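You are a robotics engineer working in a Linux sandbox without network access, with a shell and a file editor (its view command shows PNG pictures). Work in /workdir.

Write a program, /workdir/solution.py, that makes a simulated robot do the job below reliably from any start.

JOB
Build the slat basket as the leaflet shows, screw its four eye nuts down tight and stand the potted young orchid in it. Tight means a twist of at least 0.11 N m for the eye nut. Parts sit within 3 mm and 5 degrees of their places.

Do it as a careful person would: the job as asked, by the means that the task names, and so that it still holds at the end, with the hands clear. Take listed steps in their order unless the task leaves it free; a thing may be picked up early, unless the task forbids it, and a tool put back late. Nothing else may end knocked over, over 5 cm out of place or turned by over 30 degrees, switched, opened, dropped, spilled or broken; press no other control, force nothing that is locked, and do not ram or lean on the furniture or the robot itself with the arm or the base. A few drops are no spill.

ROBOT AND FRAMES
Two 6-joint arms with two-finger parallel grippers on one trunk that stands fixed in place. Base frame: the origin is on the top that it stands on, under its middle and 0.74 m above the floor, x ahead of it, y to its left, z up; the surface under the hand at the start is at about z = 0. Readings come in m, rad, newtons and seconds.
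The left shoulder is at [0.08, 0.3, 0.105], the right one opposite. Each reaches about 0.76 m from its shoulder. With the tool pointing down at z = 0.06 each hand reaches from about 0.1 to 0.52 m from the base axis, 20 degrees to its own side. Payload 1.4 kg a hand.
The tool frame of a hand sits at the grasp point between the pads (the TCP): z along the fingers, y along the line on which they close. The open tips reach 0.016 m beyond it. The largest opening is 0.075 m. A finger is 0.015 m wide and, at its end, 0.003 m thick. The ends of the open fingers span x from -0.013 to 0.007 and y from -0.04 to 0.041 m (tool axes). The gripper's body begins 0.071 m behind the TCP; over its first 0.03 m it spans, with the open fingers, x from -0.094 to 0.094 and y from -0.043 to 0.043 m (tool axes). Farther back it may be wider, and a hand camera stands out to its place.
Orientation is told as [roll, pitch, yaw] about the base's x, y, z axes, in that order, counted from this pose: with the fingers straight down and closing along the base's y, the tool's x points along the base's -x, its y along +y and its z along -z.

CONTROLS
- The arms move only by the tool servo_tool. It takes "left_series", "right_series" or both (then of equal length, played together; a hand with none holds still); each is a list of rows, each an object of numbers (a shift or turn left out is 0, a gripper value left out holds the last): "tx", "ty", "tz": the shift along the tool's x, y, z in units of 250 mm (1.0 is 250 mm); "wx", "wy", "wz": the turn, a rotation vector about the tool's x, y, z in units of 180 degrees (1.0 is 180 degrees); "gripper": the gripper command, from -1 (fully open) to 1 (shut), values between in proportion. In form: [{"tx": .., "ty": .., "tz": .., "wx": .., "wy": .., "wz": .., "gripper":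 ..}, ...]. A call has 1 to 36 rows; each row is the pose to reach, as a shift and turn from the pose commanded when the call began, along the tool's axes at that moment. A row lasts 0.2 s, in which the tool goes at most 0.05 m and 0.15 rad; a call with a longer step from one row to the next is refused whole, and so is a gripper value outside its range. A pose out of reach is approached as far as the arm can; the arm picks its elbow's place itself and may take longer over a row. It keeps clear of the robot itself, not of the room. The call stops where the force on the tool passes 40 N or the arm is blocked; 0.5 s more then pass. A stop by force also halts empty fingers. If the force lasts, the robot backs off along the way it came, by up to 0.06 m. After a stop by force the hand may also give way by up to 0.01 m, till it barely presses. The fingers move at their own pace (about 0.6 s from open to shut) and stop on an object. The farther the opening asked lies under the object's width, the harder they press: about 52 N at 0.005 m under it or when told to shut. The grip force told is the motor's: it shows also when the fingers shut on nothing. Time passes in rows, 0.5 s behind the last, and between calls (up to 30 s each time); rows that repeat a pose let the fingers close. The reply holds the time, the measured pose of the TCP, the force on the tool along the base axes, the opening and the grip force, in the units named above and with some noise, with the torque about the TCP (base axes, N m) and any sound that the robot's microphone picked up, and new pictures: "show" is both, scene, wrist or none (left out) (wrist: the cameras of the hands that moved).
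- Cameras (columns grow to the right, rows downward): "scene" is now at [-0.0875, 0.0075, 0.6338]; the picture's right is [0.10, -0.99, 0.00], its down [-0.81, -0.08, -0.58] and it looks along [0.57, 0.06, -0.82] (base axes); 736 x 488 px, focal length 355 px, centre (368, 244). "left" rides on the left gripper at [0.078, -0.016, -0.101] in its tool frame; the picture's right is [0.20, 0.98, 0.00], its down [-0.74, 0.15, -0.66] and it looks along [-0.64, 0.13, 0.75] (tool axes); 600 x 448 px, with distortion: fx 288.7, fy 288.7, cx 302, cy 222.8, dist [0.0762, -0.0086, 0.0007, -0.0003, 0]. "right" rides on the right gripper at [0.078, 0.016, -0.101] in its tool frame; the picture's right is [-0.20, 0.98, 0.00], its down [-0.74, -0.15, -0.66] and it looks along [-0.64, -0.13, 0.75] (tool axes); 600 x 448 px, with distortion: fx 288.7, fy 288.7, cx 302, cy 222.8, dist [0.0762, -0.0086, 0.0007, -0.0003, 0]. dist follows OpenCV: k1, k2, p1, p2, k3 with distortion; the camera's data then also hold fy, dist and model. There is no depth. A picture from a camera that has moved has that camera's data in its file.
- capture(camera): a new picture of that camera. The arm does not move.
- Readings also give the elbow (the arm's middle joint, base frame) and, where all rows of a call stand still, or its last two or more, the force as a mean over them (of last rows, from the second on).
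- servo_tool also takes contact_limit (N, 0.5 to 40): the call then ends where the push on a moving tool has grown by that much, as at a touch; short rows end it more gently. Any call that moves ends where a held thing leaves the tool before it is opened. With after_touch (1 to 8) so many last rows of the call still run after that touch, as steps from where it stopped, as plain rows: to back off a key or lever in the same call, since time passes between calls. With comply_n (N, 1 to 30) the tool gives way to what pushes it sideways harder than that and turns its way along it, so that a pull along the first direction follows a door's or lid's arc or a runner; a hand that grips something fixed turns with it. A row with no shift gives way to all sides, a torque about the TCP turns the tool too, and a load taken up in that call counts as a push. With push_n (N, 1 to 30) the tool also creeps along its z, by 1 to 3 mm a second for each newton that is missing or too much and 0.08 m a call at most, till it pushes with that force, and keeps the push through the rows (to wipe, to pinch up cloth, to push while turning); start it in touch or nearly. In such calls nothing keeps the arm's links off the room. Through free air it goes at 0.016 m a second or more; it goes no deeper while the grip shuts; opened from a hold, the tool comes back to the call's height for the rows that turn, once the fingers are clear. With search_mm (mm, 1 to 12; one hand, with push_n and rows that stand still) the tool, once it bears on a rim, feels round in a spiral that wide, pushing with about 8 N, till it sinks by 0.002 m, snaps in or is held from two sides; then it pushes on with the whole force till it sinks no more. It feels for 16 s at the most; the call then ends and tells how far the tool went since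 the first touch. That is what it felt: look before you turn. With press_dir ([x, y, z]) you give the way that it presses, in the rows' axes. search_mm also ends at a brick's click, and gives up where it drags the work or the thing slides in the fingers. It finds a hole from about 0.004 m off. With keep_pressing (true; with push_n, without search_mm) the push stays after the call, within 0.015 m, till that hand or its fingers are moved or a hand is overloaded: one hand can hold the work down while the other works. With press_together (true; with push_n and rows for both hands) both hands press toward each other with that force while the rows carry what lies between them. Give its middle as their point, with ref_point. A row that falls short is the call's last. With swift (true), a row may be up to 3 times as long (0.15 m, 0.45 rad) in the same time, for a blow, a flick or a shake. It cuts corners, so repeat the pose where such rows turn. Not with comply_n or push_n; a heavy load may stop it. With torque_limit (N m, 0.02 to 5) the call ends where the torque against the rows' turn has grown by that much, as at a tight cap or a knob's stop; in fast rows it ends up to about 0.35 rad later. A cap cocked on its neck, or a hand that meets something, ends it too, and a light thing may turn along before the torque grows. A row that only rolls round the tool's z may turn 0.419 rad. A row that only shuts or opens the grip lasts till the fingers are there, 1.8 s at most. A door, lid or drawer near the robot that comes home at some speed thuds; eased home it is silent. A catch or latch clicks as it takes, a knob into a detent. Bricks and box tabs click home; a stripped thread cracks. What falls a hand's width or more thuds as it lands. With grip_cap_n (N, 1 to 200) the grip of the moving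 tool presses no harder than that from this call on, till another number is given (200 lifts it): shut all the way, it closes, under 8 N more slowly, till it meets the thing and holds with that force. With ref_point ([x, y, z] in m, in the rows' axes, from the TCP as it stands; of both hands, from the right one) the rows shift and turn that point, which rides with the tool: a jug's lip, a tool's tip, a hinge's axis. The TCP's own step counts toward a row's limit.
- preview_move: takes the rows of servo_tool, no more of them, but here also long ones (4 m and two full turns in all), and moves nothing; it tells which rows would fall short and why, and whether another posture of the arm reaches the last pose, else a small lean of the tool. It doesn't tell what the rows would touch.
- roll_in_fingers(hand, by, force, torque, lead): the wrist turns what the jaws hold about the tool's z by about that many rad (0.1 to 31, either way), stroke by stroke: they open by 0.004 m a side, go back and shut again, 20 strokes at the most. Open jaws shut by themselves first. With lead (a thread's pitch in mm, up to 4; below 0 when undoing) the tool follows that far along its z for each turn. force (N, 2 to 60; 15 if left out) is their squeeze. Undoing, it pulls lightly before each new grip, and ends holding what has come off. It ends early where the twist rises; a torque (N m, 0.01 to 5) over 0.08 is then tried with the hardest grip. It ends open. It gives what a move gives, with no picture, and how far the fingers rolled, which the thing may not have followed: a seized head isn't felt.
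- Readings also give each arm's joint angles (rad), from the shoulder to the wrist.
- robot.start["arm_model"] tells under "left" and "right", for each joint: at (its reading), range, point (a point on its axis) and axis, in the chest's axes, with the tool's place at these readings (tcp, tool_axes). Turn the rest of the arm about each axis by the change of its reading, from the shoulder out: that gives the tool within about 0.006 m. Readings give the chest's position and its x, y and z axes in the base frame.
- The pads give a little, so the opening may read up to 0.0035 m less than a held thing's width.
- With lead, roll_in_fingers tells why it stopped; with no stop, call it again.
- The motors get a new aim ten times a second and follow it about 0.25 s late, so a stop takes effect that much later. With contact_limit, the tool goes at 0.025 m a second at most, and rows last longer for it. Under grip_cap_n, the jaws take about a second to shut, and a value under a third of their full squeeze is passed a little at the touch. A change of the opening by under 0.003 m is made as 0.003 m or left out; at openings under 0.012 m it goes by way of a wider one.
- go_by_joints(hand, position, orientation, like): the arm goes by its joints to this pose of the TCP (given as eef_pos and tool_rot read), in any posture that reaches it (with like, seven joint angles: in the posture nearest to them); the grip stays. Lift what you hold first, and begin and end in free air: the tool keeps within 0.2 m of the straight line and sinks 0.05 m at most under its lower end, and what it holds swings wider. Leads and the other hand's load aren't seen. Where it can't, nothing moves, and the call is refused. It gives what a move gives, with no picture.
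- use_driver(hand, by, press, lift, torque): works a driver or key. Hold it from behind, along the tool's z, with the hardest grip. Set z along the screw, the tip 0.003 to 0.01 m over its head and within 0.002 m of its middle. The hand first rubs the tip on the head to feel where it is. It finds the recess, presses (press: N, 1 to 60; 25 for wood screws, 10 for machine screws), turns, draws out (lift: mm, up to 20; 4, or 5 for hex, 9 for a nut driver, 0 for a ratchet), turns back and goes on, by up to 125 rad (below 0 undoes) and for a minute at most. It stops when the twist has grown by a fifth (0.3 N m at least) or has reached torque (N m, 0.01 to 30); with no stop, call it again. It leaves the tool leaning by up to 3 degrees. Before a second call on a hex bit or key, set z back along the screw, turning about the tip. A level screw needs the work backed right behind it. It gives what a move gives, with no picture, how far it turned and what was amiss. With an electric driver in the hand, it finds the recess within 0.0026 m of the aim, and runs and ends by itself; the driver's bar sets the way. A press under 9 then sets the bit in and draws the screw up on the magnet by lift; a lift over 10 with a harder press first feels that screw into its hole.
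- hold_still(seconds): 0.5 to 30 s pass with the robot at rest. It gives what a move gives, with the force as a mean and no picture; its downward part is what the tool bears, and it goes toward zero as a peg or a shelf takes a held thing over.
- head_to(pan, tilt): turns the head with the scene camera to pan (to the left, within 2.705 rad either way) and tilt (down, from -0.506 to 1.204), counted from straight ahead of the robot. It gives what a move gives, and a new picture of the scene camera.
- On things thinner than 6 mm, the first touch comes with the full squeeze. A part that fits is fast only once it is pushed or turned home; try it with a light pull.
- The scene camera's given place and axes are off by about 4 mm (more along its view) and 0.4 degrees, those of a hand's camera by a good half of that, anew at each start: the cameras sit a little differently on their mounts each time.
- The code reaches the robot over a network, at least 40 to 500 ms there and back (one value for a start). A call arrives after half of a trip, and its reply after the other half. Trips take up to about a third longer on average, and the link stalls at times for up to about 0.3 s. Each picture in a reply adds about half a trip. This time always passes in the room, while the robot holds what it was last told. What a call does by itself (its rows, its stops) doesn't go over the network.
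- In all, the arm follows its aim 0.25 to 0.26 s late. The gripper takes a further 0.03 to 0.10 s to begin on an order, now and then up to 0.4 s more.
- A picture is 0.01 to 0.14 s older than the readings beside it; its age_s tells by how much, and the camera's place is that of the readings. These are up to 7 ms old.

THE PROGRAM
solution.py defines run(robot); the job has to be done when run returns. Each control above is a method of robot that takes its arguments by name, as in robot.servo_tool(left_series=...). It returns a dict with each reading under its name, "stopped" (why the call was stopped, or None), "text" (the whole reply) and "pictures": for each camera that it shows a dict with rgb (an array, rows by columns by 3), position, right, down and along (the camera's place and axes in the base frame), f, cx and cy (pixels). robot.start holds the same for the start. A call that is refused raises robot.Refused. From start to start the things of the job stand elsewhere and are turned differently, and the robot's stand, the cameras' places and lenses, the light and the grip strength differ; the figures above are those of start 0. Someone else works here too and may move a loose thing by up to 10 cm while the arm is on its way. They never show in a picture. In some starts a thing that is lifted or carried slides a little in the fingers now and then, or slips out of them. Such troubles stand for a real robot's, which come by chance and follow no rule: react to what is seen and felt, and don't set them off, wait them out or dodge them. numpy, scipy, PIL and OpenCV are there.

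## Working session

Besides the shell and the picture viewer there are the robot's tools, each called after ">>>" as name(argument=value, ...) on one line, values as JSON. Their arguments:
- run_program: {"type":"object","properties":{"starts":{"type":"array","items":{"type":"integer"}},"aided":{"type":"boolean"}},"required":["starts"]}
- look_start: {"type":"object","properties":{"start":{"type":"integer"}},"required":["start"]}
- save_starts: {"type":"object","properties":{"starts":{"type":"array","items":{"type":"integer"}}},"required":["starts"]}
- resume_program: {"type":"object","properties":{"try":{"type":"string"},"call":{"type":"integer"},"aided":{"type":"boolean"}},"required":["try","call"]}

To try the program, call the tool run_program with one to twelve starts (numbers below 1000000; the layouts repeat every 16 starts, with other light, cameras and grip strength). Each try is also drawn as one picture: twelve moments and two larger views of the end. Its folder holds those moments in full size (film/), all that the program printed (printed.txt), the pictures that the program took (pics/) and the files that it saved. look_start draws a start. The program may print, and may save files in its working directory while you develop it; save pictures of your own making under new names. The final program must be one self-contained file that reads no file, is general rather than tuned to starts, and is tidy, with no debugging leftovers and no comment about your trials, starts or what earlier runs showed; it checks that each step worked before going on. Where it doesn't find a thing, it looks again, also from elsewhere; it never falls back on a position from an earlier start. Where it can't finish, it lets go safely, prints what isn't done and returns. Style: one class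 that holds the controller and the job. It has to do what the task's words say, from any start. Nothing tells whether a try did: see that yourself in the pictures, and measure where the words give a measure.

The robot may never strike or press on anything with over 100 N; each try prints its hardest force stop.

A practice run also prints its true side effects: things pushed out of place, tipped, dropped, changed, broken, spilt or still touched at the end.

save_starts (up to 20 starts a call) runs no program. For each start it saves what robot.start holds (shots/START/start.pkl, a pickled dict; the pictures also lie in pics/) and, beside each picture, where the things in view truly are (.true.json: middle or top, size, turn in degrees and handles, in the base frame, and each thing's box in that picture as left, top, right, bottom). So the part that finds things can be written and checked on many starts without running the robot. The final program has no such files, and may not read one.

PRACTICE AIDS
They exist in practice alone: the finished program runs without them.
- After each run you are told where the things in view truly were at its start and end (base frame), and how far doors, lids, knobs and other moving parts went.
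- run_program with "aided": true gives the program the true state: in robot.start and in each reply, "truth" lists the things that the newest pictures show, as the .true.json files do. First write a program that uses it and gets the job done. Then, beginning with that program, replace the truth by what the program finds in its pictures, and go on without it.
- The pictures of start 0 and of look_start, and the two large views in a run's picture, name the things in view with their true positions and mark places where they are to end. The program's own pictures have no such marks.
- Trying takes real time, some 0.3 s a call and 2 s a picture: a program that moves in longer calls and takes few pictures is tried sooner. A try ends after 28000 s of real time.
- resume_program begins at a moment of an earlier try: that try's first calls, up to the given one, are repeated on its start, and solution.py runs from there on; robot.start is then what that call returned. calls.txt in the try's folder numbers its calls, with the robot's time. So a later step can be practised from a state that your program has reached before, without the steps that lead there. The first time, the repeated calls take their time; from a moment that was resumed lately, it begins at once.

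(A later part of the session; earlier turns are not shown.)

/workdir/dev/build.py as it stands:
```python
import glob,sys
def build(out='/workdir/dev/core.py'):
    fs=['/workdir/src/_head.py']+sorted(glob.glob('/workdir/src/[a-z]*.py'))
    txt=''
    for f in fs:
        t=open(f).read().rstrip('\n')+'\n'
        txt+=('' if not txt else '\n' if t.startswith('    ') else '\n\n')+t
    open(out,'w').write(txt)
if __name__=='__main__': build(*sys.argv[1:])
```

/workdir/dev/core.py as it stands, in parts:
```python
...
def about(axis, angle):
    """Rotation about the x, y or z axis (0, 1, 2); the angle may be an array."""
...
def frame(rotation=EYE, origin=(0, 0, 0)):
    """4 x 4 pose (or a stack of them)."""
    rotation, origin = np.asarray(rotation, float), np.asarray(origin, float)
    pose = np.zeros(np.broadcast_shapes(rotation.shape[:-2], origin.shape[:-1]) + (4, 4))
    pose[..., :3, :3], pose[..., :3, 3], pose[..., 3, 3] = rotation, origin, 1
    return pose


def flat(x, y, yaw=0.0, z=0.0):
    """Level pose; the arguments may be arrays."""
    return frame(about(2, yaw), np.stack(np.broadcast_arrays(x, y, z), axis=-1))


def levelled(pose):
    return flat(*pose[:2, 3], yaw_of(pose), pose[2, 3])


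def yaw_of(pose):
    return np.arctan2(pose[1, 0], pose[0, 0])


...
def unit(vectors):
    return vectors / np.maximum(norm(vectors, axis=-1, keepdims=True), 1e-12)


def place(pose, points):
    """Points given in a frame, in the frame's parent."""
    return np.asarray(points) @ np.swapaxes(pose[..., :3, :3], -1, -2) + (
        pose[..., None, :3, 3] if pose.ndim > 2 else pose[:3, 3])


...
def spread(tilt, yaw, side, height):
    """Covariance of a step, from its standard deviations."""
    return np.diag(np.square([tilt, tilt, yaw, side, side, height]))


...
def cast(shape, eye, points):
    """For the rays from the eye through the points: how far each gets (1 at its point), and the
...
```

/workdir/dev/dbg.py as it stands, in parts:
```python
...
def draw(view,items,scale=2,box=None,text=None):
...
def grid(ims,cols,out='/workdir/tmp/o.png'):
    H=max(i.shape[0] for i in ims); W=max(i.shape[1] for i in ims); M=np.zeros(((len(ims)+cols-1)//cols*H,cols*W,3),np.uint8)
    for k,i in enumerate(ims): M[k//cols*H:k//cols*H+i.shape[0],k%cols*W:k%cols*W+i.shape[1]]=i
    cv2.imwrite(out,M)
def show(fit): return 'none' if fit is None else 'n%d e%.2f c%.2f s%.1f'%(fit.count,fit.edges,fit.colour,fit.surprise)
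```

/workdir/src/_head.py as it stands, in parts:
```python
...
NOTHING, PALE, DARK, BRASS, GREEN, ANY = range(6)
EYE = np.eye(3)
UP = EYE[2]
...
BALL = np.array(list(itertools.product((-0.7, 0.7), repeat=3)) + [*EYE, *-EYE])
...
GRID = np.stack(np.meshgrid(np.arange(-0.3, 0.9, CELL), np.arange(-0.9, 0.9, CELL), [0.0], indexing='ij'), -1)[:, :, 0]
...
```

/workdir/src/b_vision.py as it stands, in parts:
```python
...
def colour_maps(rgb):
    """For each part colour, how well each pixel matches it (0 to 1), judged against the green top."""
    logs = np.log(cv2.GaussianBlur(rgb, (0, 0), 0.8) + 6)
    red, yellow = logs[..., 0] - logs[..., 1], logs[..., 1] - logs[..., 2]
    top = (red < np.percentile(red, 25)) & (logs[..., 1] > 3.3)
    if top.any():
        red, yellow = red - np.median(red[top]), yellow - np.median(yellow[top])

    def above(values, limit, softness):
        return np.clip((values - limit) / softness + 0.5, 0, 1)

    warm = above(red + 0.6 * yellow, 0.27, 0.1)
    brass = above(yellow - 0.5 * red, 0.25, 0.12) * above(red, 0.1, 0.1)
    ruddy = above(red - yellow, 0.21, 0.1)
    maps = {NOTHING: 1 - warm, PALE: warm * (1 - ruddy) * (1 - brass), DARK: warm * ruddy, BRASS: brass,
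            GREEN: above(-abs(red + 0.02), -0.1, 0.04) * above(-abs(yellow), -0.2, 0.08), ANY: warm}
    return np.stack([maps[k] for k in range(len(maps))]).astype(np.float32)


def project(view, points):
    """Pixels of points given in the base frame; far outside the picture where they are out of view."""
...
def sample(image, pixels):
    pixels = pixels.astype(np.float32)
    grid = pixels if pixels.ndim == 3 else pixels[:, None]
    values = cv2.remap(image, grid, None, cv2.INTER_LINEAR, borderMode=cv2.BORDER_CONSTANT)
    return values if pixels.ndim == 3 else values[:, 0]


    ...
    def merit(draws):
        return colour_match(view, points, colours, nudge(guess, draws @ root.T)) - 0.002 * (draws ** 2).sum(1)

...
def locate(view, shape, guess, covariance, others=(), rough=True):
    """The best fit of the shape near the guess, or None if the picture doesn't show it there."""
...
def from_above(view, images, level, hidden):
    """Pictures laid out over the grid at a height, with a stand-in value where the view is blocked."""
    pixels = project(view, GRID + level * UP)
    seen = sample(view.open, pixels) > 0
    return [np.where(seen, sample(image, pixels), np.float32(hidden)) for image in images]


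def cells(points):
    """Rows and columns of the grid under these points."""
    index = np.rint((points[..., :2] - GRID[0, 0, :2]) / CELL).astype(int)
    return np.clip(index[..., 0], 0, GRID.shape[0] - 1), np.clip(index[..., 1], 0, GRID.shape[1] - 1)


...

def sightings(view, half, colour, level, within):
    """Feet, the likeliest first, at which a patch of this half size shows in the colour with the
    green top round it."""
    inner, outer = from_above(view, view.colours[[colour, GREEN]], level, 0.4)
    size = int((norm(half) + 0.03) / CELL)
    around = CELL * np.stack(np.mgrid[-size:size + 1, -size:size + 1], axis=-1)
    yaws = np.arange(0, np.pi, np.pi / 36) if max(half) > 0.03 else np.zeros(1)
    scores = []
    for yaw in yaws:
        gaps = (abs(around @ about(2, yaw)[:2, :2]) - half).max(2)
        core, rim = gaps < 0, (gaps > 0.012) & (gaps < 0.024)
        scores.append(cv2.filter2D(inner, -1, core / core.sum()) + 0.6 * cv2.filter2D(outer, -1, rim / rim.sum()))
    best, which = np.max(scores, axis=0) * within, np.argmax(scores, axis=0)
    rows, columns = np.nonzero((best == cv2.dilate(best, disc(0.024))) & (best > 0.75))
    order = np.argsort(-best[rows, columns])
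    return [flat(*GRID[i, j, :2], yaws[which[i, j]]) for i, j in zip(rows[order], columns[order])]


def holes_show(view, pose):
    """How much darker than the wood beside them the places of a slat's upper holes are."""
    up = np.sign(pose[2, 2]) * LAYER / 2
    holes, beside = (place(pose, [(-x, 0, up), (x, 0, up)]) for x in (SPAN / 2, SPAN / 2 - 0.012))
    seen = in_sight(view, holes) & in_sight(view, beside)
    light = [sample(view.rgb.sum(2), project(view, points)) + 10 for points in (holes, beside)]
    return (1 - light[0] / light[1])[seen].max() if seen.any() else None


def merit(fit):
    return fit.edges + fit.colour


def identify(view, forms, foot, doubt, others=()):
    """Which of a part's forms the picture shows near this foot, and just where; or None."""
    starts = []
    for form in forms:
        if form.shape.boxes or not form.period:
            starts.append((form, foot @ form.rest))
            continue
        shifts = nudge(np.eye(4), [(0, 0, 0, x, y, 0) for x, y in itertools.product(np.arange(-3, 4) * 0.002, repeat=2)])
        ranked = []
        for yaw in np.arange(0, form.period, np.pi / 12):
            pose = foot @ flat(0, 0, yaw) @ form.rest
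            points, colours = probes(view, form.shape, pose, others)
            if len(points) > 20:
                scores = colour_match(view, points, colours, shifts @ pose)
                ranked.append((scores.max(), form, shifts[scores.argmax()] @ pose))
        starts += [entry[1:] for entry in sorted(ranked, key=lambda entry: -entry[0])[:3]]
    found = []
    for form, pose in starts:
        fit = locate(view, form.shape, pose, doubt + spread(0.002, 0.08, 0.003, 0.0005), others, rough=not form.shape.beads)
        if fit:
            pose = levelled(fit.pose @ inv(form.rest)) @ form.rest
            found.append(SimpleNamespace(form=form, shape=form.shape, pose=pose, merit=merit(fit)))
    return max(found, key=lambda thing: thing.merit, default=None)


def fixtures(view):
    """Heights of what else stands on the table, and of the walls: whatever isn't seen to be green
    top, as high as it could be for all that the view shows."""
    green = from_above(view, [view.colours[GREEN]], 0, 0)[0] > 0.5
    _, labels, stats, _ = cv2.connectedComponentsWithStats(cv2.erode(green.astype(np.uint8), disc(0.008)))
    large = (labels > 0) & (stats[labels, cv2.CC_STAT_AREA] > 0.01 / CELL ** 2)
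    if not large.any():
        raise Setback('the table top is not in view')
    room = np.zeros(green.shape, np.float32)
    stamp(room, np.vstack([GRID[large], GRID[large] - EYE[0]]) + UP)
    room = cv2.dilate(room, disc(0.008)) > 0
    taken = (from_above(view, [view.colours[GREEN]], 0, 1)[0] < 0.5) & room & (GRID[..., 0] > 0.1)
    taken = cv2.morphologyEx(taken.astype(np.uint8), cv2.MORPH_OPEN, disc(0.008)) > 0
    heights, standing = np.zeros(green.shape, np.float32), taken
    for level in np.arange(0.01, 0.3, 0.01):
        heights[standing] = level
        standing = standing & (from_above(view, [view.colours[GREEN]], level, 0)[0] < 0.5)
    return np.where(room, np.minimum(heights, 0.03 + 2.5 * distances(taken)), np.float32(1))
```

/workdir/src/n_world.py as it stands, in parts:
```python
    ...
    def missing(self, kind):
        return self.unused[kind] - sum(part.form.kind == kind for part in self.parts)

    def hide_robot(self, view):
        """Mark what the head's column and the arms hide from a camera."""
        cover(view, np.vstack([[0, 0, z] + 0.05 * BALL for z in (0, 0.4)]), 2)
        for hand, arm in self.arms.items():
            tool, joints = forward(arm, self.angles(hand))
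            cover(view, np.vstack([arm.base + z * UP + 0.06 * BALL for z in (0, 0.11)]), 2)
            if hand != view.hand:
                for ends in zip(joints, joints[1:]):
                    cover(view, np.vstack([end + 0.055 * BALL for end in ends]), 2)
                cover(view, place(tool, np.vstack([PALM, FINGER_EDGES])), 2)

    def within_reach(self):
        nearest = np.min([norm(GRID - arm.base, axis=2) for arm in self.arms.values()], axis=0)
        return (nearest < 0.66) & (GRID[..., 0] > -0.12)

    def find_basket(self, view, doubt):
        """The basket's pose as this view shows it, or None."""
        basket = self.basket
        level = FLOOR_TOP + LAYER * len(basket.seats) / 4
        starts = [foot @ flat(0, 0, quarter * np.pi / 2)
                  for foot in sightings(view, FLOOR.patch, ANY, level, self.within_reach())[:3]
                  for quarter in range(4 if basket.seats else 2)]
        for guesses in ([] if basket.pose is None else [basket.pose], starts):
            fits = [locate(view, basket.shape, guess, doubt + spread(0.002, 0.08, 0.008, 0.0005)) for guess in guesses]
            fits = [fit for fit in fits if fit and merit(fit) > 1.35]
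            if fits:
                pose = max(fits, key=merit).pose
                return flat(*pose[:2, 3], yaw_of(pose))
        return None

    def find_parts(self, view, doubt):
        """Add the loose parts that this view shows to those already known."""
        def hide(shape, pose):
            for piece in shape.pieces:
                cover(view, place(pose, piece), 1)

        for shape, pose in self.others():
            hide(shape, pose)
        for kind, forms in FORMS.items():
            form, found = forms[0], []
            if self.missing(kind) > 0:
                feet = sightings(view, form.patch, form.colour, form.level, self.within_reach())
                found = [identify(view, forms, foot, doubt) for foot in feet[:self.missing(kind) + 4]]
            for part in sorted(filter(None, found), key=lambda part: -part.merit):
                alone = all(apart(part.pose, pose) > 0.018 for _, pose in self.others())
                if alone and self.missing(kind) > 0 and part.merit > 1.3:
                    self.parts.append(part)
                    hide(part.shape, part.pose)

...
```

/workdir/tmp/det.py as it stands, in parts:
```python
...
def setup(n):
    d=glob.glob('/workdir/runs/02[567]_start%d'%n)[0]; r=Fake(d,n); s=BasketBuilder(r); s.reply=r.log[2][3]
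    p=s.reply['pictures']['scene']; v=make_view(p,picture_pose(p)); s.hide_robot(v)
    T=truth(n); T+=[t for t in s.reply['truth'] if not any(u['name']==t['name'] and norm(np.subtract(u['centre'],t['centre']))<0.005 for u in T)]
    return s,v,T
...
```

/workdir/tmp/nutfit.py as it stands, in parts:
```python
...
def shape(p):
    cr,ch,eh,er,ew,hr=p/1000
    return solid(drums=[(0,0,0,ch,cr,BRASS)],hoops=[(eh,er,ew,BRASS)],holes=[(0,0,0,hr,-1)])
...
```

View /workdir/tmp/o.png

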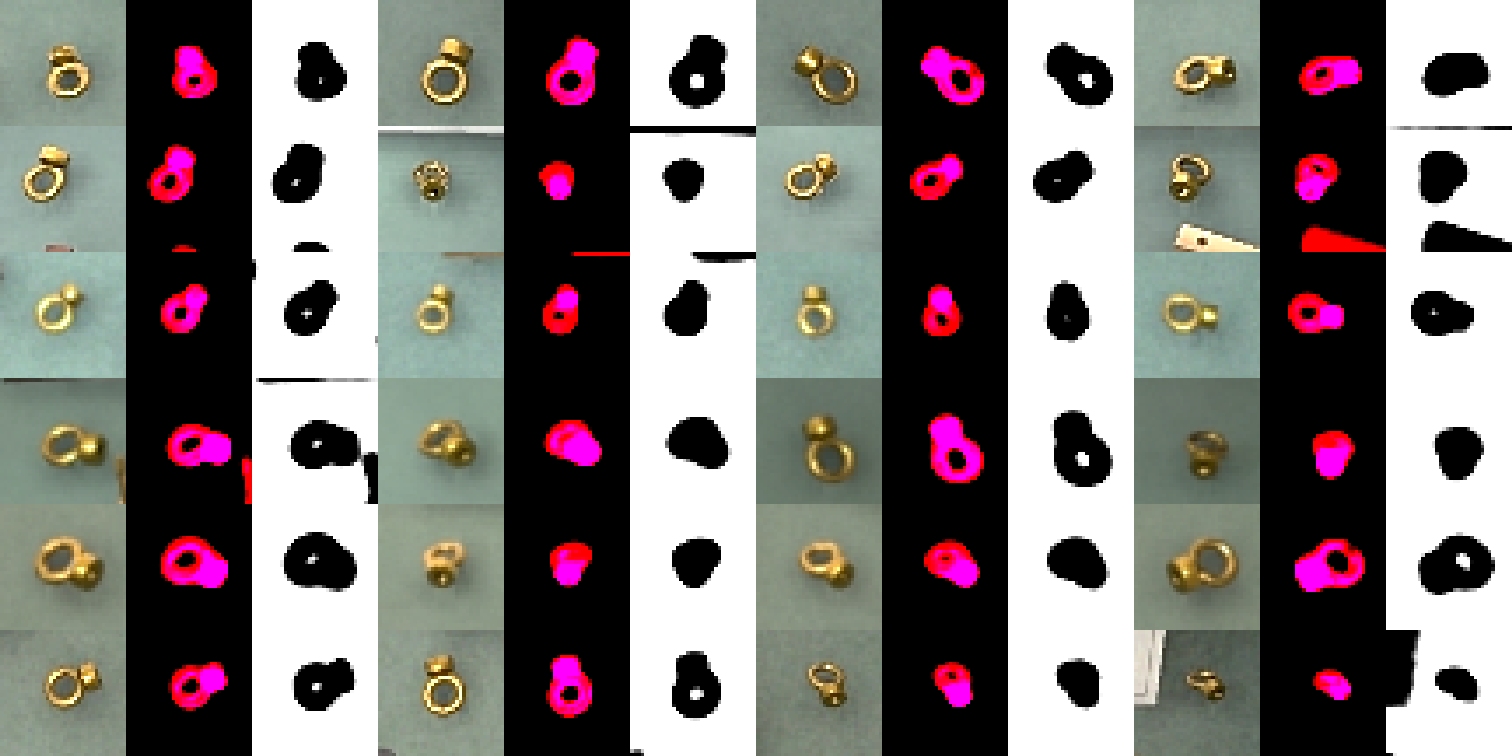

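```bash
cd /workdir; python3 - <<'EOF'
p='src/b_vision.py'; t=open(p).read()
t=t.replace("above(-abs(yellow), -0.2, 0.08), ANY: warm}","above(-abs(yellow), -0.2, 0.08),\n            ANY: above(red + 0.6 * yellow, 0.3, 0.55)}")
a=t.index('def sightings'); b=t.index('def holes_show')
t=t[:a]+'''def sightings(view, half, colour, level, within, count):
    """Feet, the likeliest first, at which a patch of this half size shows in the colour with the
    green top round it."""
    inner, outer = from_above(view, view.colours[[colour, GREEN]], level, 0)
    spots = GRID[within & (cv2.blur(inner, (3, 3)) > 0.2)]
    spots = spots[np.random.default_rng(0).permutation(len(spots))[:2500]]
    inner = np.maximum(inner, from_above(view, [0 * view.colours[colour]], level, 0.4)[0])
    lattice = np.array(list(itertools.product(*(np.linspace(-1, 1, 3 + int(size / 0.012)) for size in half), [0])))
    core = lattice * [*half, 0] * 0.8
    rim = lattice[abs(lattice).max(1) == 1] * np.add([*half, 0], 0.016)
    yaws = np.arange(0, np.pi, np.pi / 36) if max(half) > 0.03 else np.zeros(1)
    scores = np.array([sum(weight * image[cells(spots[:, None] + points @ about(2, yaw).T)].mean(1)
                           for weight, image, points in ((1, inner, core), (0.5, outer, rim))) for yaw in yaws])
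    best, feet = scores.max(0), []
    while len(feet) < count and best.max(initial=0) > 0.6:
        foot = flat(*spots[best.argmax(), :2], yaws[scores[:, best.argmax()].argmax()])
        best[(abs(place(inv(foot), spots)[:, :2]) < np.add(half, 0.016)).all(1)] = 0
        feet.append(foot)
    return feet


def silhouette_match(view, shape, pose):
    """How well a small shape's silhouette matches the picture nearby, and its pose where it does so best."""
    eye, step, back = view.pose[:3, 3], 0.0015, inv(pose)
    middle = place(pose, np.vstack(shape.pieces).mean(0))
    across = unit(np.cross(middle - eye, view.pose[:3, 1]))
    axes = np.array([across, unit(np.cross(middle - eye, across))]) * step
    screen = middle + np.stack(np.mgrid[-26:27, -26:27], axis=-1) @ axes
    pixels = project(view, screen)
    image = sample(view.colours[ANY], pixels) * sample(view.open, pixels)
    window = screen[8:-8, 8:-8]
    filled = np.isfinite(cast(shape, place(back, eye), place(back, window.reshape(-1, 3)))[0])
    blur = 1.1 * norm(middle - eye) / view.focal[0] / step
    template = cv2.GaussianBlur(filled.reshape(window.shape[:2]).astype(np.float32), (0, 0), blur)
    scores = cv2.matchTemplate(image, template, cv2.TM_CCOEFF_NORMED)
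    ray = middle + np.subtract(np.unravel_index(scores.argmax(), scores.shape), 8) @ axes - eye
    return scores.max(), frame(EYE, eye + ray * (middle - eye)[2] / ray[2] - middle) @ pose


'''+t[b:]
a=t.index('def identify'); b=t.index('def fixtures')
t=t[:a]+'''def identify(view, forms, foot, doubt):
    """The part that the picture shows near this foot, in which of its forms and just where; or None."""
    if forms[0].kind == 'nut':
        found = [(*silhouette_match(view, form.shape, foot @ flat(0, 0, yaw) @ form.rest), form)
                 for form in forms for yaw in np.arange(0, form.period, np.pi / 18)]
        match, pose, form = max(found, key=lambda entry: entry[0])
        score = 2 * match
    else:
        fit = locate(view, forms[0].shape, foot @ forms[0].rest, doubt + spread(0.002, 0.06, 0.004, 0.0005))
        if not fit:
            return None
        score, form, pose = merit(fit), forms[0], fit.pose
    return SimpleNamespace(form=form, shape=form.shape, pose=levelled(pose @ inv(form.rest)) @ form.rest, merit=score)


'''+t[b:]
open(p,'w').write(t)
p='src/n_world.py'; t=open(p).read()
t=t.replace("ANY, level, self.within_reach())[:3]","ANY, level, self.within_reach(), 4)")
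t=t.replace("""form.level, self.within_reach())
                found = [identify(view, forms, foot, doubt) for foot in feet[:self.missing(kind) + 4]]""","""form.level, self.within_reach(), self.missing(kind) + 4)
                found = [identify(view, forms, foot, doubt) for foot in feet]""")
open(p,'w').write(t)
EOF
python3 dev/build.py;  python3 tmp/det.py 16 17 18 19 20 21 22 23 24 25 26 27
```

```text
16 t 6.0 7.2 missing [0, 1, 0, 0] f 6/1/0.00 | d 6/1/1.96 | d 5/-0/1.90 | d 6/0/1.89 | p 5/0/1.98 | p 5/-0/1.95 | p 4/0/1.93 | !p 569/89/1.45 | n 7/-1/1.91 | n 5/1/1.91 | !n 17/59/1.59 | !n 14/74/1.53 | o 4/0/1.46Traceback (most recent call last):
  File "/workdir/tmp/det.py", line 22, in <module>
    s.basket.pose=s.find_basket(v,doubt); t1=time.time(); s.find_parts(v,doubt); t2=time.time()
                                                          ~~~~~~~~~~~~^^^^^^^^^
  File "/workdir/dev/core.py", line 923, in find_parts
    hide(shape, pose)
    ~~~~^^^^^^^^^^^^^
  File "/workdir/dev/core.py", line 920, in hide
    cover(view, place(pose, piece), 1)
                ~~~~~^^^^^^^^^^^^^
  File "/workdir/dev/core.py", line 113, in place
    return np.asarray(points) @ np.swapaxes(pose[..., :3, :3], -1, -2) + (
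                                            ~~~~^^^^^^^^^^^^^
TypeError: 'NoneType' object is not subscriptable
```

```bash
cd /workdir; cat > tmp/a.py <<'EOF'
import sys; sys.path.insert(0,'/workdir/tmp')
from det import *
ims=[]
for n in map(int,sys.argv[1:]):
  s,v,T=setup(n); doubt=spread(0.007,0.007,0.004,0.004)
  print([(t['centre'],t['yaw']) for t in T if 'floor' in t['name'] or 'orch' in t['name']])
  t0=time.time()
  F=sightings(v,FLOOR.patch,ANY,0.03,s.within_reach(),4); print(time.time()-t0)
  for f in F:
    for q in range(2):
        t0=time.time(); g=f@flat(0,0,q*np.pi/2); fit=locate(v,FLOOR.shape,g,doubt+spread(0.002,0.08,0.008,0.0005)); print(g[:2,3],np.degrees(yaw_of(g)).round(),show(fit),fit and fit.pose[:3,3],time.time()-t0)
  ims.append(draw(v,[(FLOOR.shape,f) for f in F],scale=1))
  ims.append(cv2.cvtColor((v.colours[ANY]*255).astype(np.uint8),cv2.COLOR_GRAY2BGR))
grid(ims,2)
EOF
python3 tmp/a.py 17 16
```

```text
[([0.189, -0.007, 0.049], 163.0), ([0.331, -0.034, 0.06], -89.0)]
1.066352367401123
[0.336 0.496] 0.0 none None 0.6439852714538574
[0.336 0.496] 90.0 none None 0.8184874057769775
[0.42  0.496] 0.0 none None 0.8142178058624268
[0.42  0.496] 90.0 none None 0.5945765972137451
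[ 0.4   -0.052] 20.0 none None 0.9456274509429932
[ 0.4   -0.052] 110.0 none None 0.5892984867095947
[0.38  0.204] 65.0 none None 0.6042413711547852
[0.38  0.204] 155.0 none None 0.6386876106262207
[([0.397, 0.096, 0.049], -84.0), ([0.318, -0.052, 0.06], -171.0)]
1.2864773273468018
[0.388 0.092] 10.0 none None 0.2632923126220703
[0.388 0.092] 100.0 n479 e0.96 c0.77 s0.8 [0.3911 0.0938 0.0005] 0.24213004112243652
[0.316 0.528] 0.0 none None 0.2509641647338867
[0.316 0.528] 90.0 none None 0.3403036594390869
[0.404 0.532] 5.0 none None 0.37709546089172363
[0.404 0.532] 95.0 none None 0.7130420207977295
[ 0.36  -0.076] 80.0 none None 0.560124397277832
[ 0.36  -0.076] 170.0 none None 0.6064662933349609
```

View /workdir/tmp/o.png

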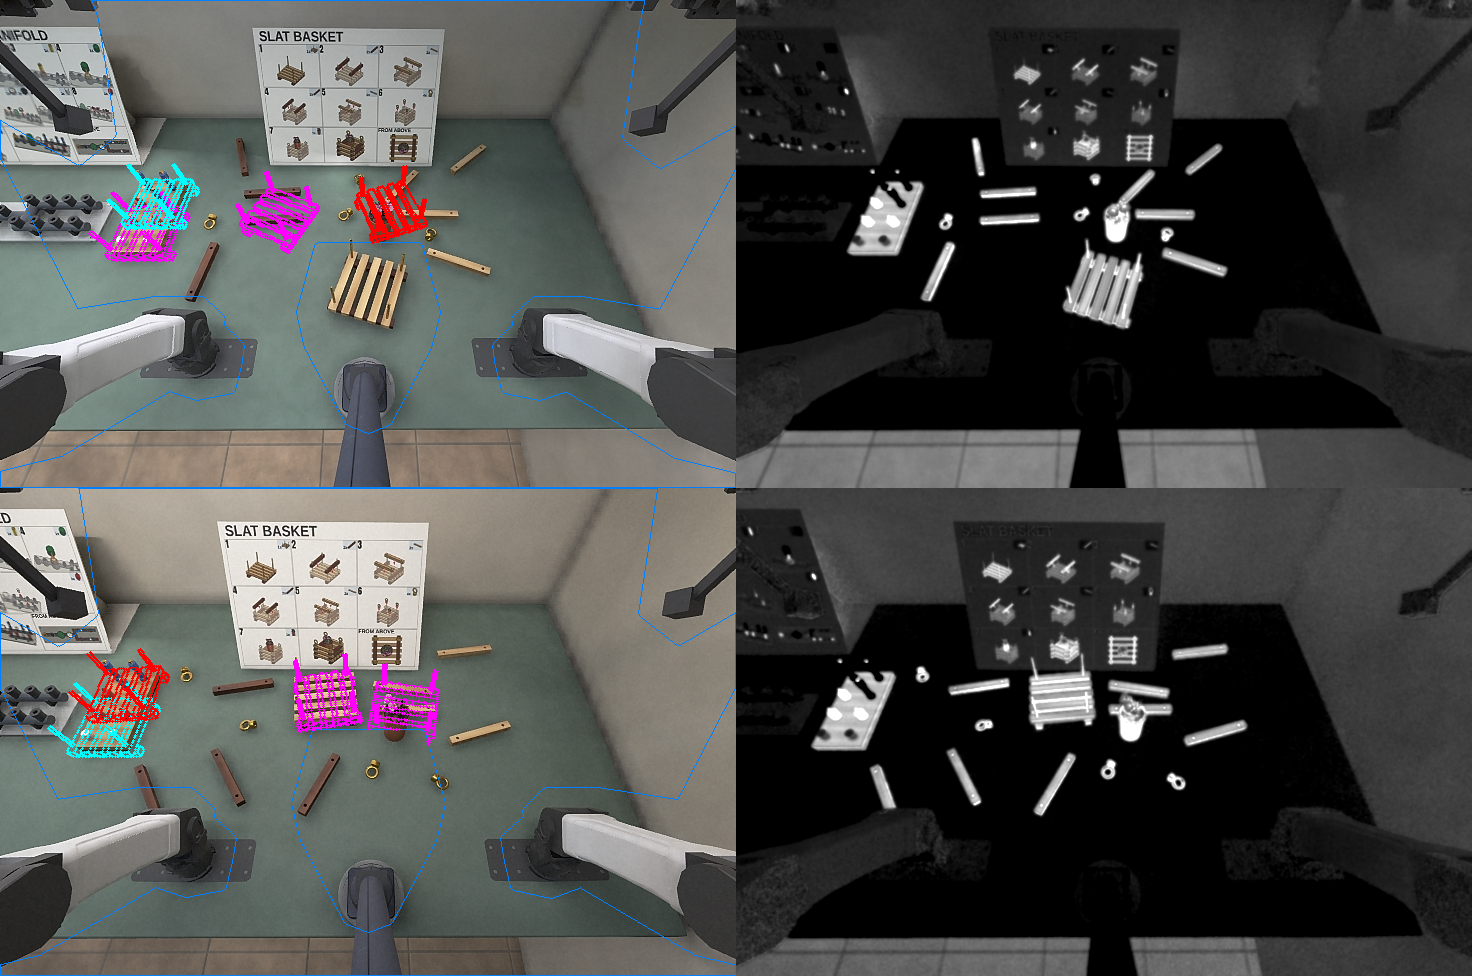

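```bash
cd /workdir; python3 - <<'EOF'
p='src/n_world.py'; t=open(p).read()
t=t.replace("np.vstack([[0, 0, z] + 0.05 * BALL for z in (0, 0.4)]), 2)","np.vstack([end + 0.04 * BALL for end in np.array([(0, 0, 0), (-0.1, 0, 0.35)])]), 2)")
t=t.replace("arm.base + z * UP + 0.06 * BALL for z in (0, 0.11)","arm.base + z * UP + 0.048 * BALL for z in (0, 0.095)")
t=t.replace("end + 0.055 * BALL","end + 0.045 * BALL")
open(p,'w').write(t)
EOF
python3 dev/build.py;  python3 tmp/det.py 16 17 18 19 20 21 22 23 24 25 26 27
```

```text
16 t 5.4 8.2 missing [0, 0, 0, 0] f 6/1/0.00 | d 6/1/1.96 | d 5/-0/1.90 | d 5/0/1.89 | d 6/0/1.89 | p 5/0/1.98 | p 6/-0/1.94 | p 4/0/1.93 | !p 569/89/1.45 | n 5/1/1.92 | n 6/4/1.92 | n 7/-1/1.91 | n 5/1/1.91 | o 3/0/1.71
17 t 5.4 3.7 missing [0, 0, 0, 0] f 9/-0/0.00 | !d 22/1/1.93 | !d 16/0/1.92 | d 14/1/1.90 | !d 15/0/1.89 | p 13/0/1.98 | !p 16/0/1.92 | p 11/0/1.80 | !p 17/0/1.74 | !n 19/4/1.97 | !n 10/14/1.95 | !n 21/5/1.94 | !n 16/-2/1.92 | o 13/0/1.84
18 t 3.4 4.7 missing [0, 0, 0, 0] f 6/0/0.00 | d 7/0/1.91 | d 6/-0/1.81 | d 5/-0/1.74 | d 6/-1/1.73 | p 10/0/1.93 | !p 15/-0/1.92 | p 7/-0/1.91 | p 10/0/1.89 | n 6/5/1.92 | n 13/5/1.91 | n 10/1/1.89 | n 5/1/1.88 | !o 19/0/1.91
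19 t 3.2 5.1 missing [0, 0, 0, 0] f 6/0/0.00 | d 10/0/1.85 | d 10/-0/1.84 | d 10/-1/1.83 | d 11/-1/1.65 | p 7/-0/1.89 | p 8/-0/1.86 | p 8/-1/1.81 | p 7/-1/1.77 | n 11/3/1.92 | n 8/5/1.91 | n 7/3/1.91 | n 9/4/1.90 | o 7/0/1.86
20 t 3.2 4.1 missing [0, 0, 0, 0] f 3/-0/0.00 | d 1/-0/1.82 | d 2/-0/1.81 | d 2/-1/1.81 | d 2/-1/1.78 | p 3/0/1.96 | p 4/0/1.94 | p 1/-0/1.91 | p 2/0/1.91 | n 2/-1/1.93 | n 2/-2/1.92 | n 2/2/1.91 | n 2/-4/1.91 | o 5/0/1.72
21 t 2.8 5.2 missing [0, 0, 0, 0] f 4/-1/0.00 | d 3/-1/1.86 | d 1/-0/1.82 | d 3/-1/1.79 | d 4/-1/1.79 | p 6/-1/1.98 | p 4/-0/1.97 | p 1/-1/1.94 | p 4/-0/1.90 | n 4/4/1.93 | n 3/-2/1.92 | n 1/-3/1.91 | n 5/-5/1.89 | o 12/0/1.75
22 t 3.8 5.3 missing [0, 0, 0, 0] f 2/0/0.00 | d 1/0/1.96 | d 1/0/1.94 | d 2/-0/1.88 | d 2/-0/1.88 | p 1/-0/1.96 | p 3/0/1.92 | p 1/-0/1.78 | !p 507/85/1.32 | n 2/-5/1.93 | n 2/1/1.93 | n 2/-2/1.92 | n 3/-3/1.91 | o 2/0/1.85
23 t 3.9 5.7 missing [0, 0, 0, 0] f 3/0/0.00 | d 4/-0/1.83 | d 6/-0/1.83 | d 7/-0/1.83 | d 4/-0/1.81 | p 4/0/1.99 | p 4/-0/1.95 | p 3/-0/1.94 | p 2/-1/1.93 | n 7/-1/1.94 | n 3/-2/1.92 | n 6/-3/1.90 | !n 12/-133/1.87 | o 3/0/1.55
24 t 4.3 6.1 missing [0, 0, 0, 0] f 3/0/0.00 | d 8/-0/1.95 | d 3/-0/1.93 | d 7/-1/1.85 | d 4/0/1.80 | p 5/-0/1.97 | p 7/-0/1.95 | p 4/-0/1.94 | p 2/0/1.91 | n 4/3/1.93 | n 4/-3/1.91 | n 7/2/1.89 | n 8/4/1.88 | o 3/0/1.74
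25 t 4.0 5.7 missing [0, 0, 0, 0] f 4/-0/0.00 | d 4/-0/1.92 | d 5/0/1.91 | d 4/-1/1.89 | d 2/-0/1.88 | p 3/0/1.95 | p 3/0/1.93 | p 1/-0/1.93 | p 3/0/1.89 | n 2/-5/1.91 | n 2/-5/1.90 | n 7/-0/1.90 | n 3/6/1.52 | o 11/0/1.88
26 t 3.9 7.2 missing [0, 0, 0, 0] f 6/-0/0.00 | d 7/0/1.85 | d 12/0/1.84 | d 10/0/1.82 | d 14/-0/1.80 | p 13/1/1.96 | p 12/0/1.92 | p 9/0/1.91 | !p 16/0/1.91 | !n 22/1/1.95 | n 15/6/1.94 | n 8/2/1.93 | n 6/5/1.90 | o 9/0/1.83
27 t 5.4 7.2 missing [0, 0, 0, 0] f 2/-0/0.00 | d 2/0/1.89 | d 2/-0/1.88 | d 2/0/1.87 | d 2/0/1.87 | p 5/-0/1.98 | p 5/-0/1.96 | p 7/-0/1.95 | p 2/0/1.82 | n 6/1/1.96 | n 6/-1/1.94 | n 3/5/1.92 | !n 9/-20/1.52 | o 3/0/1.79
```

View /workdir/tmp/o.png

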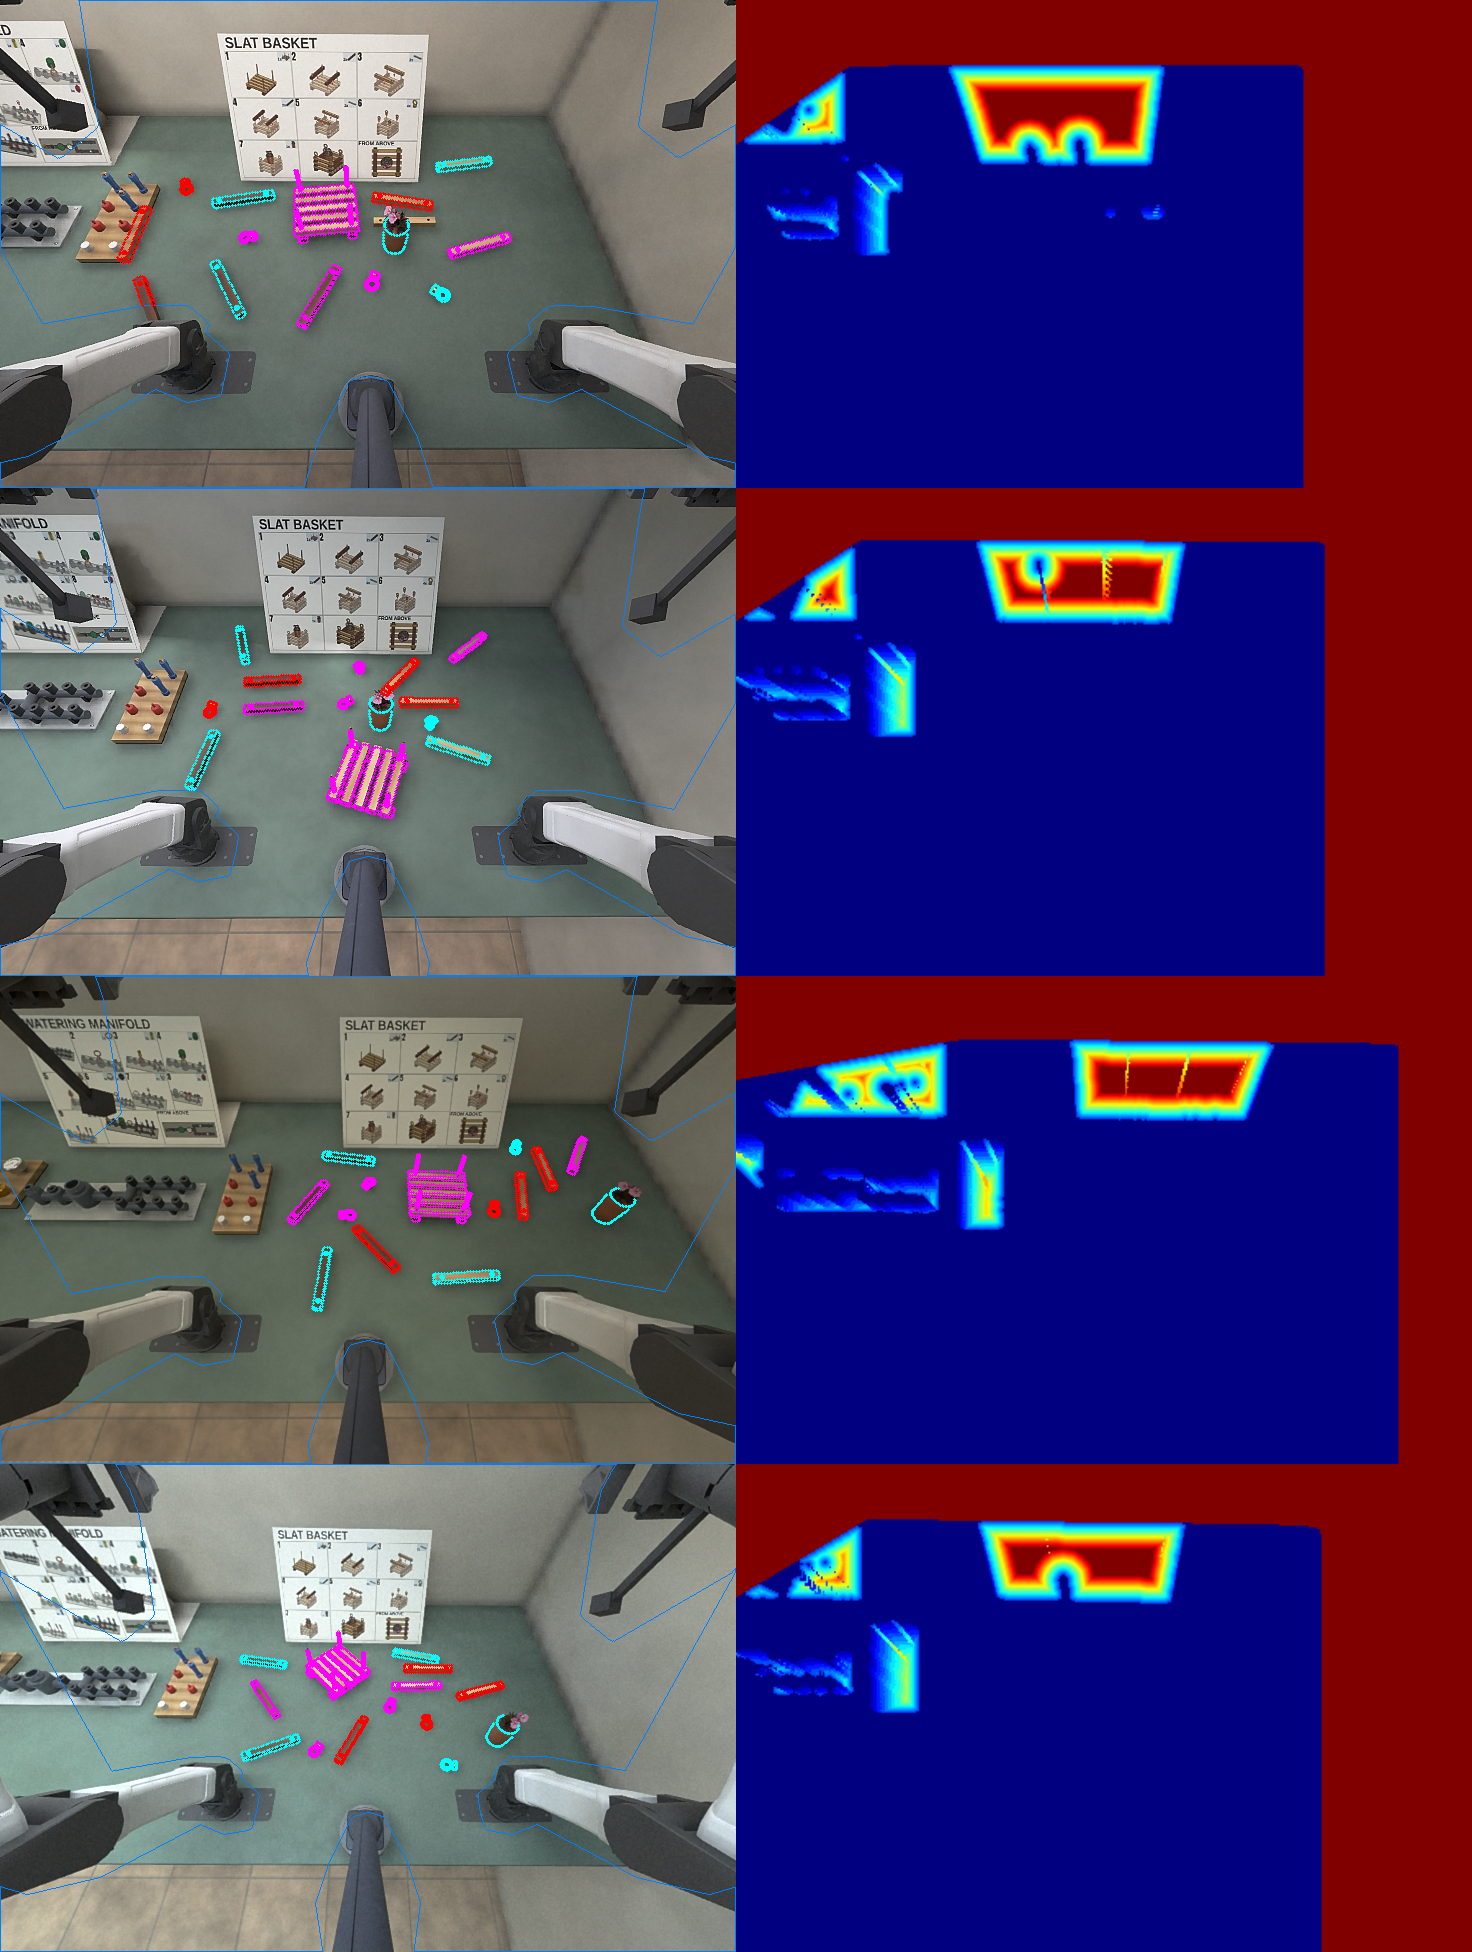

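```bash
cd /workdir; ls runs | tr '\n' ' '; grep -A1 -E "turned|again|more|rest|ease|open" runs/024*/out.txt | grep -v '^--' | sed -n '/turned 0/,$p' | cut -c1-260 | grep -v "^left_\|^time" | awk 'NR<=6 || NR>=24' | head -70
```

```text
002_start1 003_start0 004_start0 005_start9 006_start9 009_start9 010_start9 011_start9 012_start9 013_start9 014_start9 015_start9 016_start9 017_start9 018_start9 019_start9 020_start9 021_start9 022_start9 023_start9 024_start9 025_start0 025_start1 025_start2 025_start3 025_start4 025_start5 025_start6 025_start7 026_start10 026_start11 026_start12 026_start13 026_start14 026_start15 026_start8 026_start9 027_start16 027_start17 027_start18 027_start19 027_start20 027_start21 027_start22 027_start23 027_start24 027_start25 027_start26 027_start27 140 turned 0 tool [264.3 209.5 123.2] err [-0.3  0.5  0.6] [-0.4 -0.3  1.3] F [0.8, 0.0, 0.6] T [0.0, -0.04, 0.04] w 0.0049 52.9 t 298.1 
      [([0.26, 0.207, 0.113], 82.0, 0, {})] [([0.314, 0.158, 0.049], -87.0, 0, {})]
141 again tool [264.  207.5 122.7] err [-0.8  0.  -0.1] [ 0.2 -1.   0.8] F [0.8, -0.2, 0.7] T [-0.02, 0.01, -0.04] w 0.0049 53.0 t 302.3 
142 turned 1 tool [262.5 210.  123.2] err [-0.5  0.4  0.3] [-2.2  0.1  1.7] F [0.9, -1.6, 2.3] T [0.19, 0.18, 0.02] w 0.0049 52.7 t 304.8 
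      [([0.258, 0.208, 0.112], -99.0, 1, {})] [([0.293, 0.142, 0.05], -106.0, 1, {})]
143 again tool [261.8 207.5 122. ] err [-0.9  0.5 -0.3] [-2.  -1.   0.6] F [0.2, 0.9, 2.6] T [-0.03, -0.11, 0.02] w 0.0049 52.4 t 308.4 
155 again tool [264.5 207.2 119.9] err [-0.7 -0.2  0. ] [ 0.7 -1.2  0.8] F [1.3, -0.8, 0.7] T [-0.01, 0.05, -0.03] w 0.0049 53.2 t 345.3 
156 turned 8 tool [264.8 210.7 119.9] err [-0.   0.   0.5] [0.1 0.9 1.1] F [0.9, -2.1, 1.8] T [0.26, 0.01, 0.06] w 0.0049 52.9 t 347.8 
      [([0.261, 0.209, 0.11], 82.0, 1, {})] [([0.245, 0.136, 0.049], -148.0, 1, {})]
157 again tool [264.8 206.7 120. ] err [-0.6  0.1  0.1] [ 1.  -1.7  1.3] F [-0.2, 1.0, 1.1] T [-0.04, 0.0, 0.01] w 0.0049 52.7 t 351.6 
158 turned 9 tool [266.2 209.4 118.7] err [-0.8 -0.6 -0.1] [ 1.5 -0.4  0.3] F [1.8, -2.5, 18.4] T [-0.21, 0.62, 0.04] w 0.0049 53.1 t 356.3 
      [([0.262, 0.208, 0.109], -99.0, 0, {})] [([0.245, 0.136, 0.049], -148.0, 0, {})]
159 rest tool [266.1 209.4 118.8] err [-0.8 -0.6 -0.1] [ 1.4 -0.4  0.3] F [-1.0, -1.8, 21.0] T [-0.23, 0.51, 0.02] w 0.0049 52.8 t 357.9 
160 ease tool [265.8 209.7 119.2] err [ 0.   0.1 -0. ] [-0.3  0.3 -3.5] F [0.1, 0.3, 5.9] T [-0.25, 0.47, 0.05] w 0.0049 52.7 t 359.2 
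161 ease tool [265.6 209.3 119.7] err [ 0.2  0.3 -0. ] [-0.2 -0.4 -0.7] F [1.3, 0.2, 1.8] T [0.01, 0.23, -0.01] w 0.0049 53.3 t 360.5 
162 again tool [264.6 206.9 118.8] err [-0.5 -0.4  0.2] [ 0.7 -1.5  0.4] F [0.1, 0.6, 9.2] T [0.1, 0.08, 0.0] w 0.0049 53.1 t 364.1 
163 turned 10 tool [265.6 210.  117.9] err [-0.2 -0.5  0. ] [ 0.9  0.2 -0.1] F [1.9, -2.2, 22.1] T [-0.32, 0.55, 0.02] w 0.0049 53.0 t 369.1 
      [([0.262, 0.208, 0.109], 81.0, 0, {})] [([0.245, 0.136, 0.049], -148.0, 0, {})]
164 rest tool [265.5 210.1 117.9] err [-0.2 -0.5  0. ] [ 0.8  0.3 -0.1] F [1.3, -1.2, 20.7] T [-0.29, 0.49, 0.01] w 0.0049 53.1 t 370.8 
165 ease tool [265.7 210.  118.5] err [0.1 0.1 0.1] [ 0.2 -0.1 -3.4] F [1.3, 1.1, 7.2] T [-0.3, 0.38, 0.0] w 0.0049 53.4 t 372.1 
166 ease tool [265.4 209.2 118.8] err [ 0.   0.1 -0.2] [-0.3 -0.7 -1.1] F [0.5, 1.0, 2.4] T [-0.2, 0.34, 0.02] w 0.0049 52.8 t 373.4 
167 again tool [264.7 207.4 118.4] err [-0.1  0.   0.1] [ 0.8 -1.   0.4] F [0.6, -0.5, 5.9] T [0.35, -0.07, -0.05] w 0.0049 53.2 t 376.9 
168 turned 11 tool [265.6 210.5 117.2] err [-0.1 -0.2  0.2] [ 0.9  0.7 -0.4] F [0.7, -2.2, 21.3] T [-0.4, 0.45, 0.04] w 0.0049 52.5 t 381.8 
      [([0.262, 0.208, 0.108], -99.0, 0, {})] [([0.246, 0.137, 0.049], -148.0, 0, {})]
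169 rest tool [265.5 210.5 117.2] err [ 0.  -0.2  0.1] [ 0.8  0.7 -0.4] F [0.3, -1.7, 21.8] T [-0.41, 0.46, 0.0] w 0.0049 53.1 t 383.3 
170 ease tool [265.4 210.  117.9] err [ 0.1  0.2 -0.1] [-0.1 -0.4 -3.3] F [0.9, 0.8, 7.3] T [-0.43, 0.29, 0.02] w 0.0049 53.3 t 384.6 
171 ease tool [265.5 210.3 118.2] err [0.1 0.2 0.1] [ 0.1  0.2 -1.2] F [0.3, 3.3, 2.3] T [-0.33, 0.2, 0.02] w 0.0049 53.2 t 385.9 
172 again tool [263.7 206.7 118.2] err [-0.6  0.2  0. ] [-0.1 -1.7  0.7] F [-0.8, 1.9, 6.4] T [-0.09, -0.13, -0.01] w 0.0049 52.8 t 389.6 
173 turned 12 tool [261.2 209.7 118.2] err [0. 0. 0.] [0. 0. 0.] F [-0.4, 0.8, 2.8] T [-0.14, -0.34, 0.01] w 0.0049 53.1 t 393.5 ['stopped in row 12 (left hand): the torque grew by the amount asked; the commanded pose is now the measured one']
      [([0.261, 0.208, 0.108], 173.0, 0, {})] [([0.246, 0.136, 0.049], -146.0, 0, {})]
174 rest tool [261.3 209.7 118.2] err [0. 0. 0.] [0.1 0.  0. ] F [0.3, 0.1, 4.7] T [-0.08, -0.28, 0.01] w 0.0049 53.2 t 395.5 
175 more tool [259.6 209.5 115.3] err [ 0.1 -0.2  1.7] [-1.8 -0.1 -3. ] F [1.6, 0.8, 23.6] T [-0.04, -0.33, 0.17] w 0.0049 53.4 t 398.8 
      [([0.26, 0.208, 0.108], 172.0, 0, {})] [([0.246, 0.136, 0.049], -146.0, 0, {})]
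176 more tool [259.5 209.7 114.9] err [0.4 0.  0.4] [-0.2  0.3 -0.5] F [3.1, -1.9, 24.1] T [-0.09, -0.26, 0.16] w 0.0049 52.9 t 402.4 
      [([0.26, 0.208, 0.108], 166.0, 0, {})] [([0.246, 0.136, 0.049], -146.0, 0, {})]
177 more tool [259.5 210.  115.2] err [ 0.1 -0.3  0.5] [-0.3  0.5  0.1] F [2.9, 0.6, 25.0] T [-0.13, -0.07, 0.26] w 0.0049 52.8 t 405.9 
      [([0.26, 0.208, 0.108], 156.0, 0, {})] [([0.245, 0.136, 0.049], -146.0, 0, {})]
178 more tool [258.5 210.  115.5] err [0.3 0.1 0.6] [-1.3  0.3  0. ] F [4.1, -2.1, 27.2] T [-0.03, 0.05, 0.37] w 0.0049 53.2 t 409.3 
      [([0.259, 0.208, 0.108], 143.0, 0, {})] [([0.237, 0.137, 0.049], -152.0, 0, {})]
179 more tool [256.3 211.2 115.1] err [ 0.2  0.5 -0.2] [-2.5  1.6 -0.7] F [-0.3, -2.4, 25.4] T [-0.18, -0.34, 0.24] w 0.0049 53.3 t 412.8 
      [([0.255, 0.208, 0.108], 126.0, 0, {})] [([0.214, 0.147, 0.049], -169.0, 0, {})]
180 more tool [255.  213.9 114.9] err [0.7 0.4 0.4] [-1.6  3.2 -0.6] F [-1.6, -2.7, 26.1] T [0.05, -0.24, 0.19] w 0.0049 52.9 t 416.3 
      [([0.253, 0.21, 0.108], 105.0, 1, {})] [([0.193, 0.166, 0.049], 172.0, 1, {})]
181 more tool [254.2 216.6 114.4] err [ 1.   0.2 -0.4] [-1.   3.4 -1.1] F [-1.5, -1.5, 25.1] T [-0.27, 0.0, 0.28] w 0.0049 53.0 t 419.8 
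      [([0.251, 0.214, 0.108], 81.0, 1, {})] [([0.178, 0.198, 0.05], 148.0, 1, {})]
182 ease tool [255.3 215.9 115.6] err [-0.1 -0.2 -0.3] [ 1.1 -0.7 -0.8] F [-1.6, 0.5, 21.4] T [-0.32, -0.04, 0.21] w 0.0049 52.3 t 421.3 
183 ease tool [256.1 215.6 117.2] err [-0.  -0.2 -0.3] [ 0.8 -0.3 -0.4] F [-2.4, 0.8, 16.2] T [-0.39, 0.03, 0.2] w 0.0049 52.7 t 422.6 
184 ease tool [256.4 215.3 117.6] err [ 0.   0.1 -0.2] [ 0.3 -0.3 -1.6] F [-0.8, 1.8, 9.0] T [-0.18, 0.0, 0.17] w 0.0049 53.3 t 423.9 
185 ease tool [256.7 215.3 117.7] err [-0.1  0.  -0.5] [ 0.3  0.  -1.9] F [-2.2, 1.1, 5.3] T [0.04, -0.11, 0.07] w 0.0049 53.2 t 425.3 
186 ease tool [260.2 212.6 118.3] err [-0.6 -0.4 -0.6] [ 3.6 -2.6 -1.5] F [-1.8, 0.8, -1.6] T [0.21, -0.17, 0.01] w 0.0049 53.0 t 426.6 
187 open tool [261.6 208.1 117.3] err [-1.9 -0.7 -0.9] [ 5.1 -7.1 -2.5] F [-0.6, 0.0, 0.9] T [0.01, 0.05, 0.0] w 0.0378 0.0 t 428.1 
      [([0.251, 0.21, 0.108], 79.0, 0, {})] [([0.179, 0.195, 0.049], 147.0, 0, {})]
```

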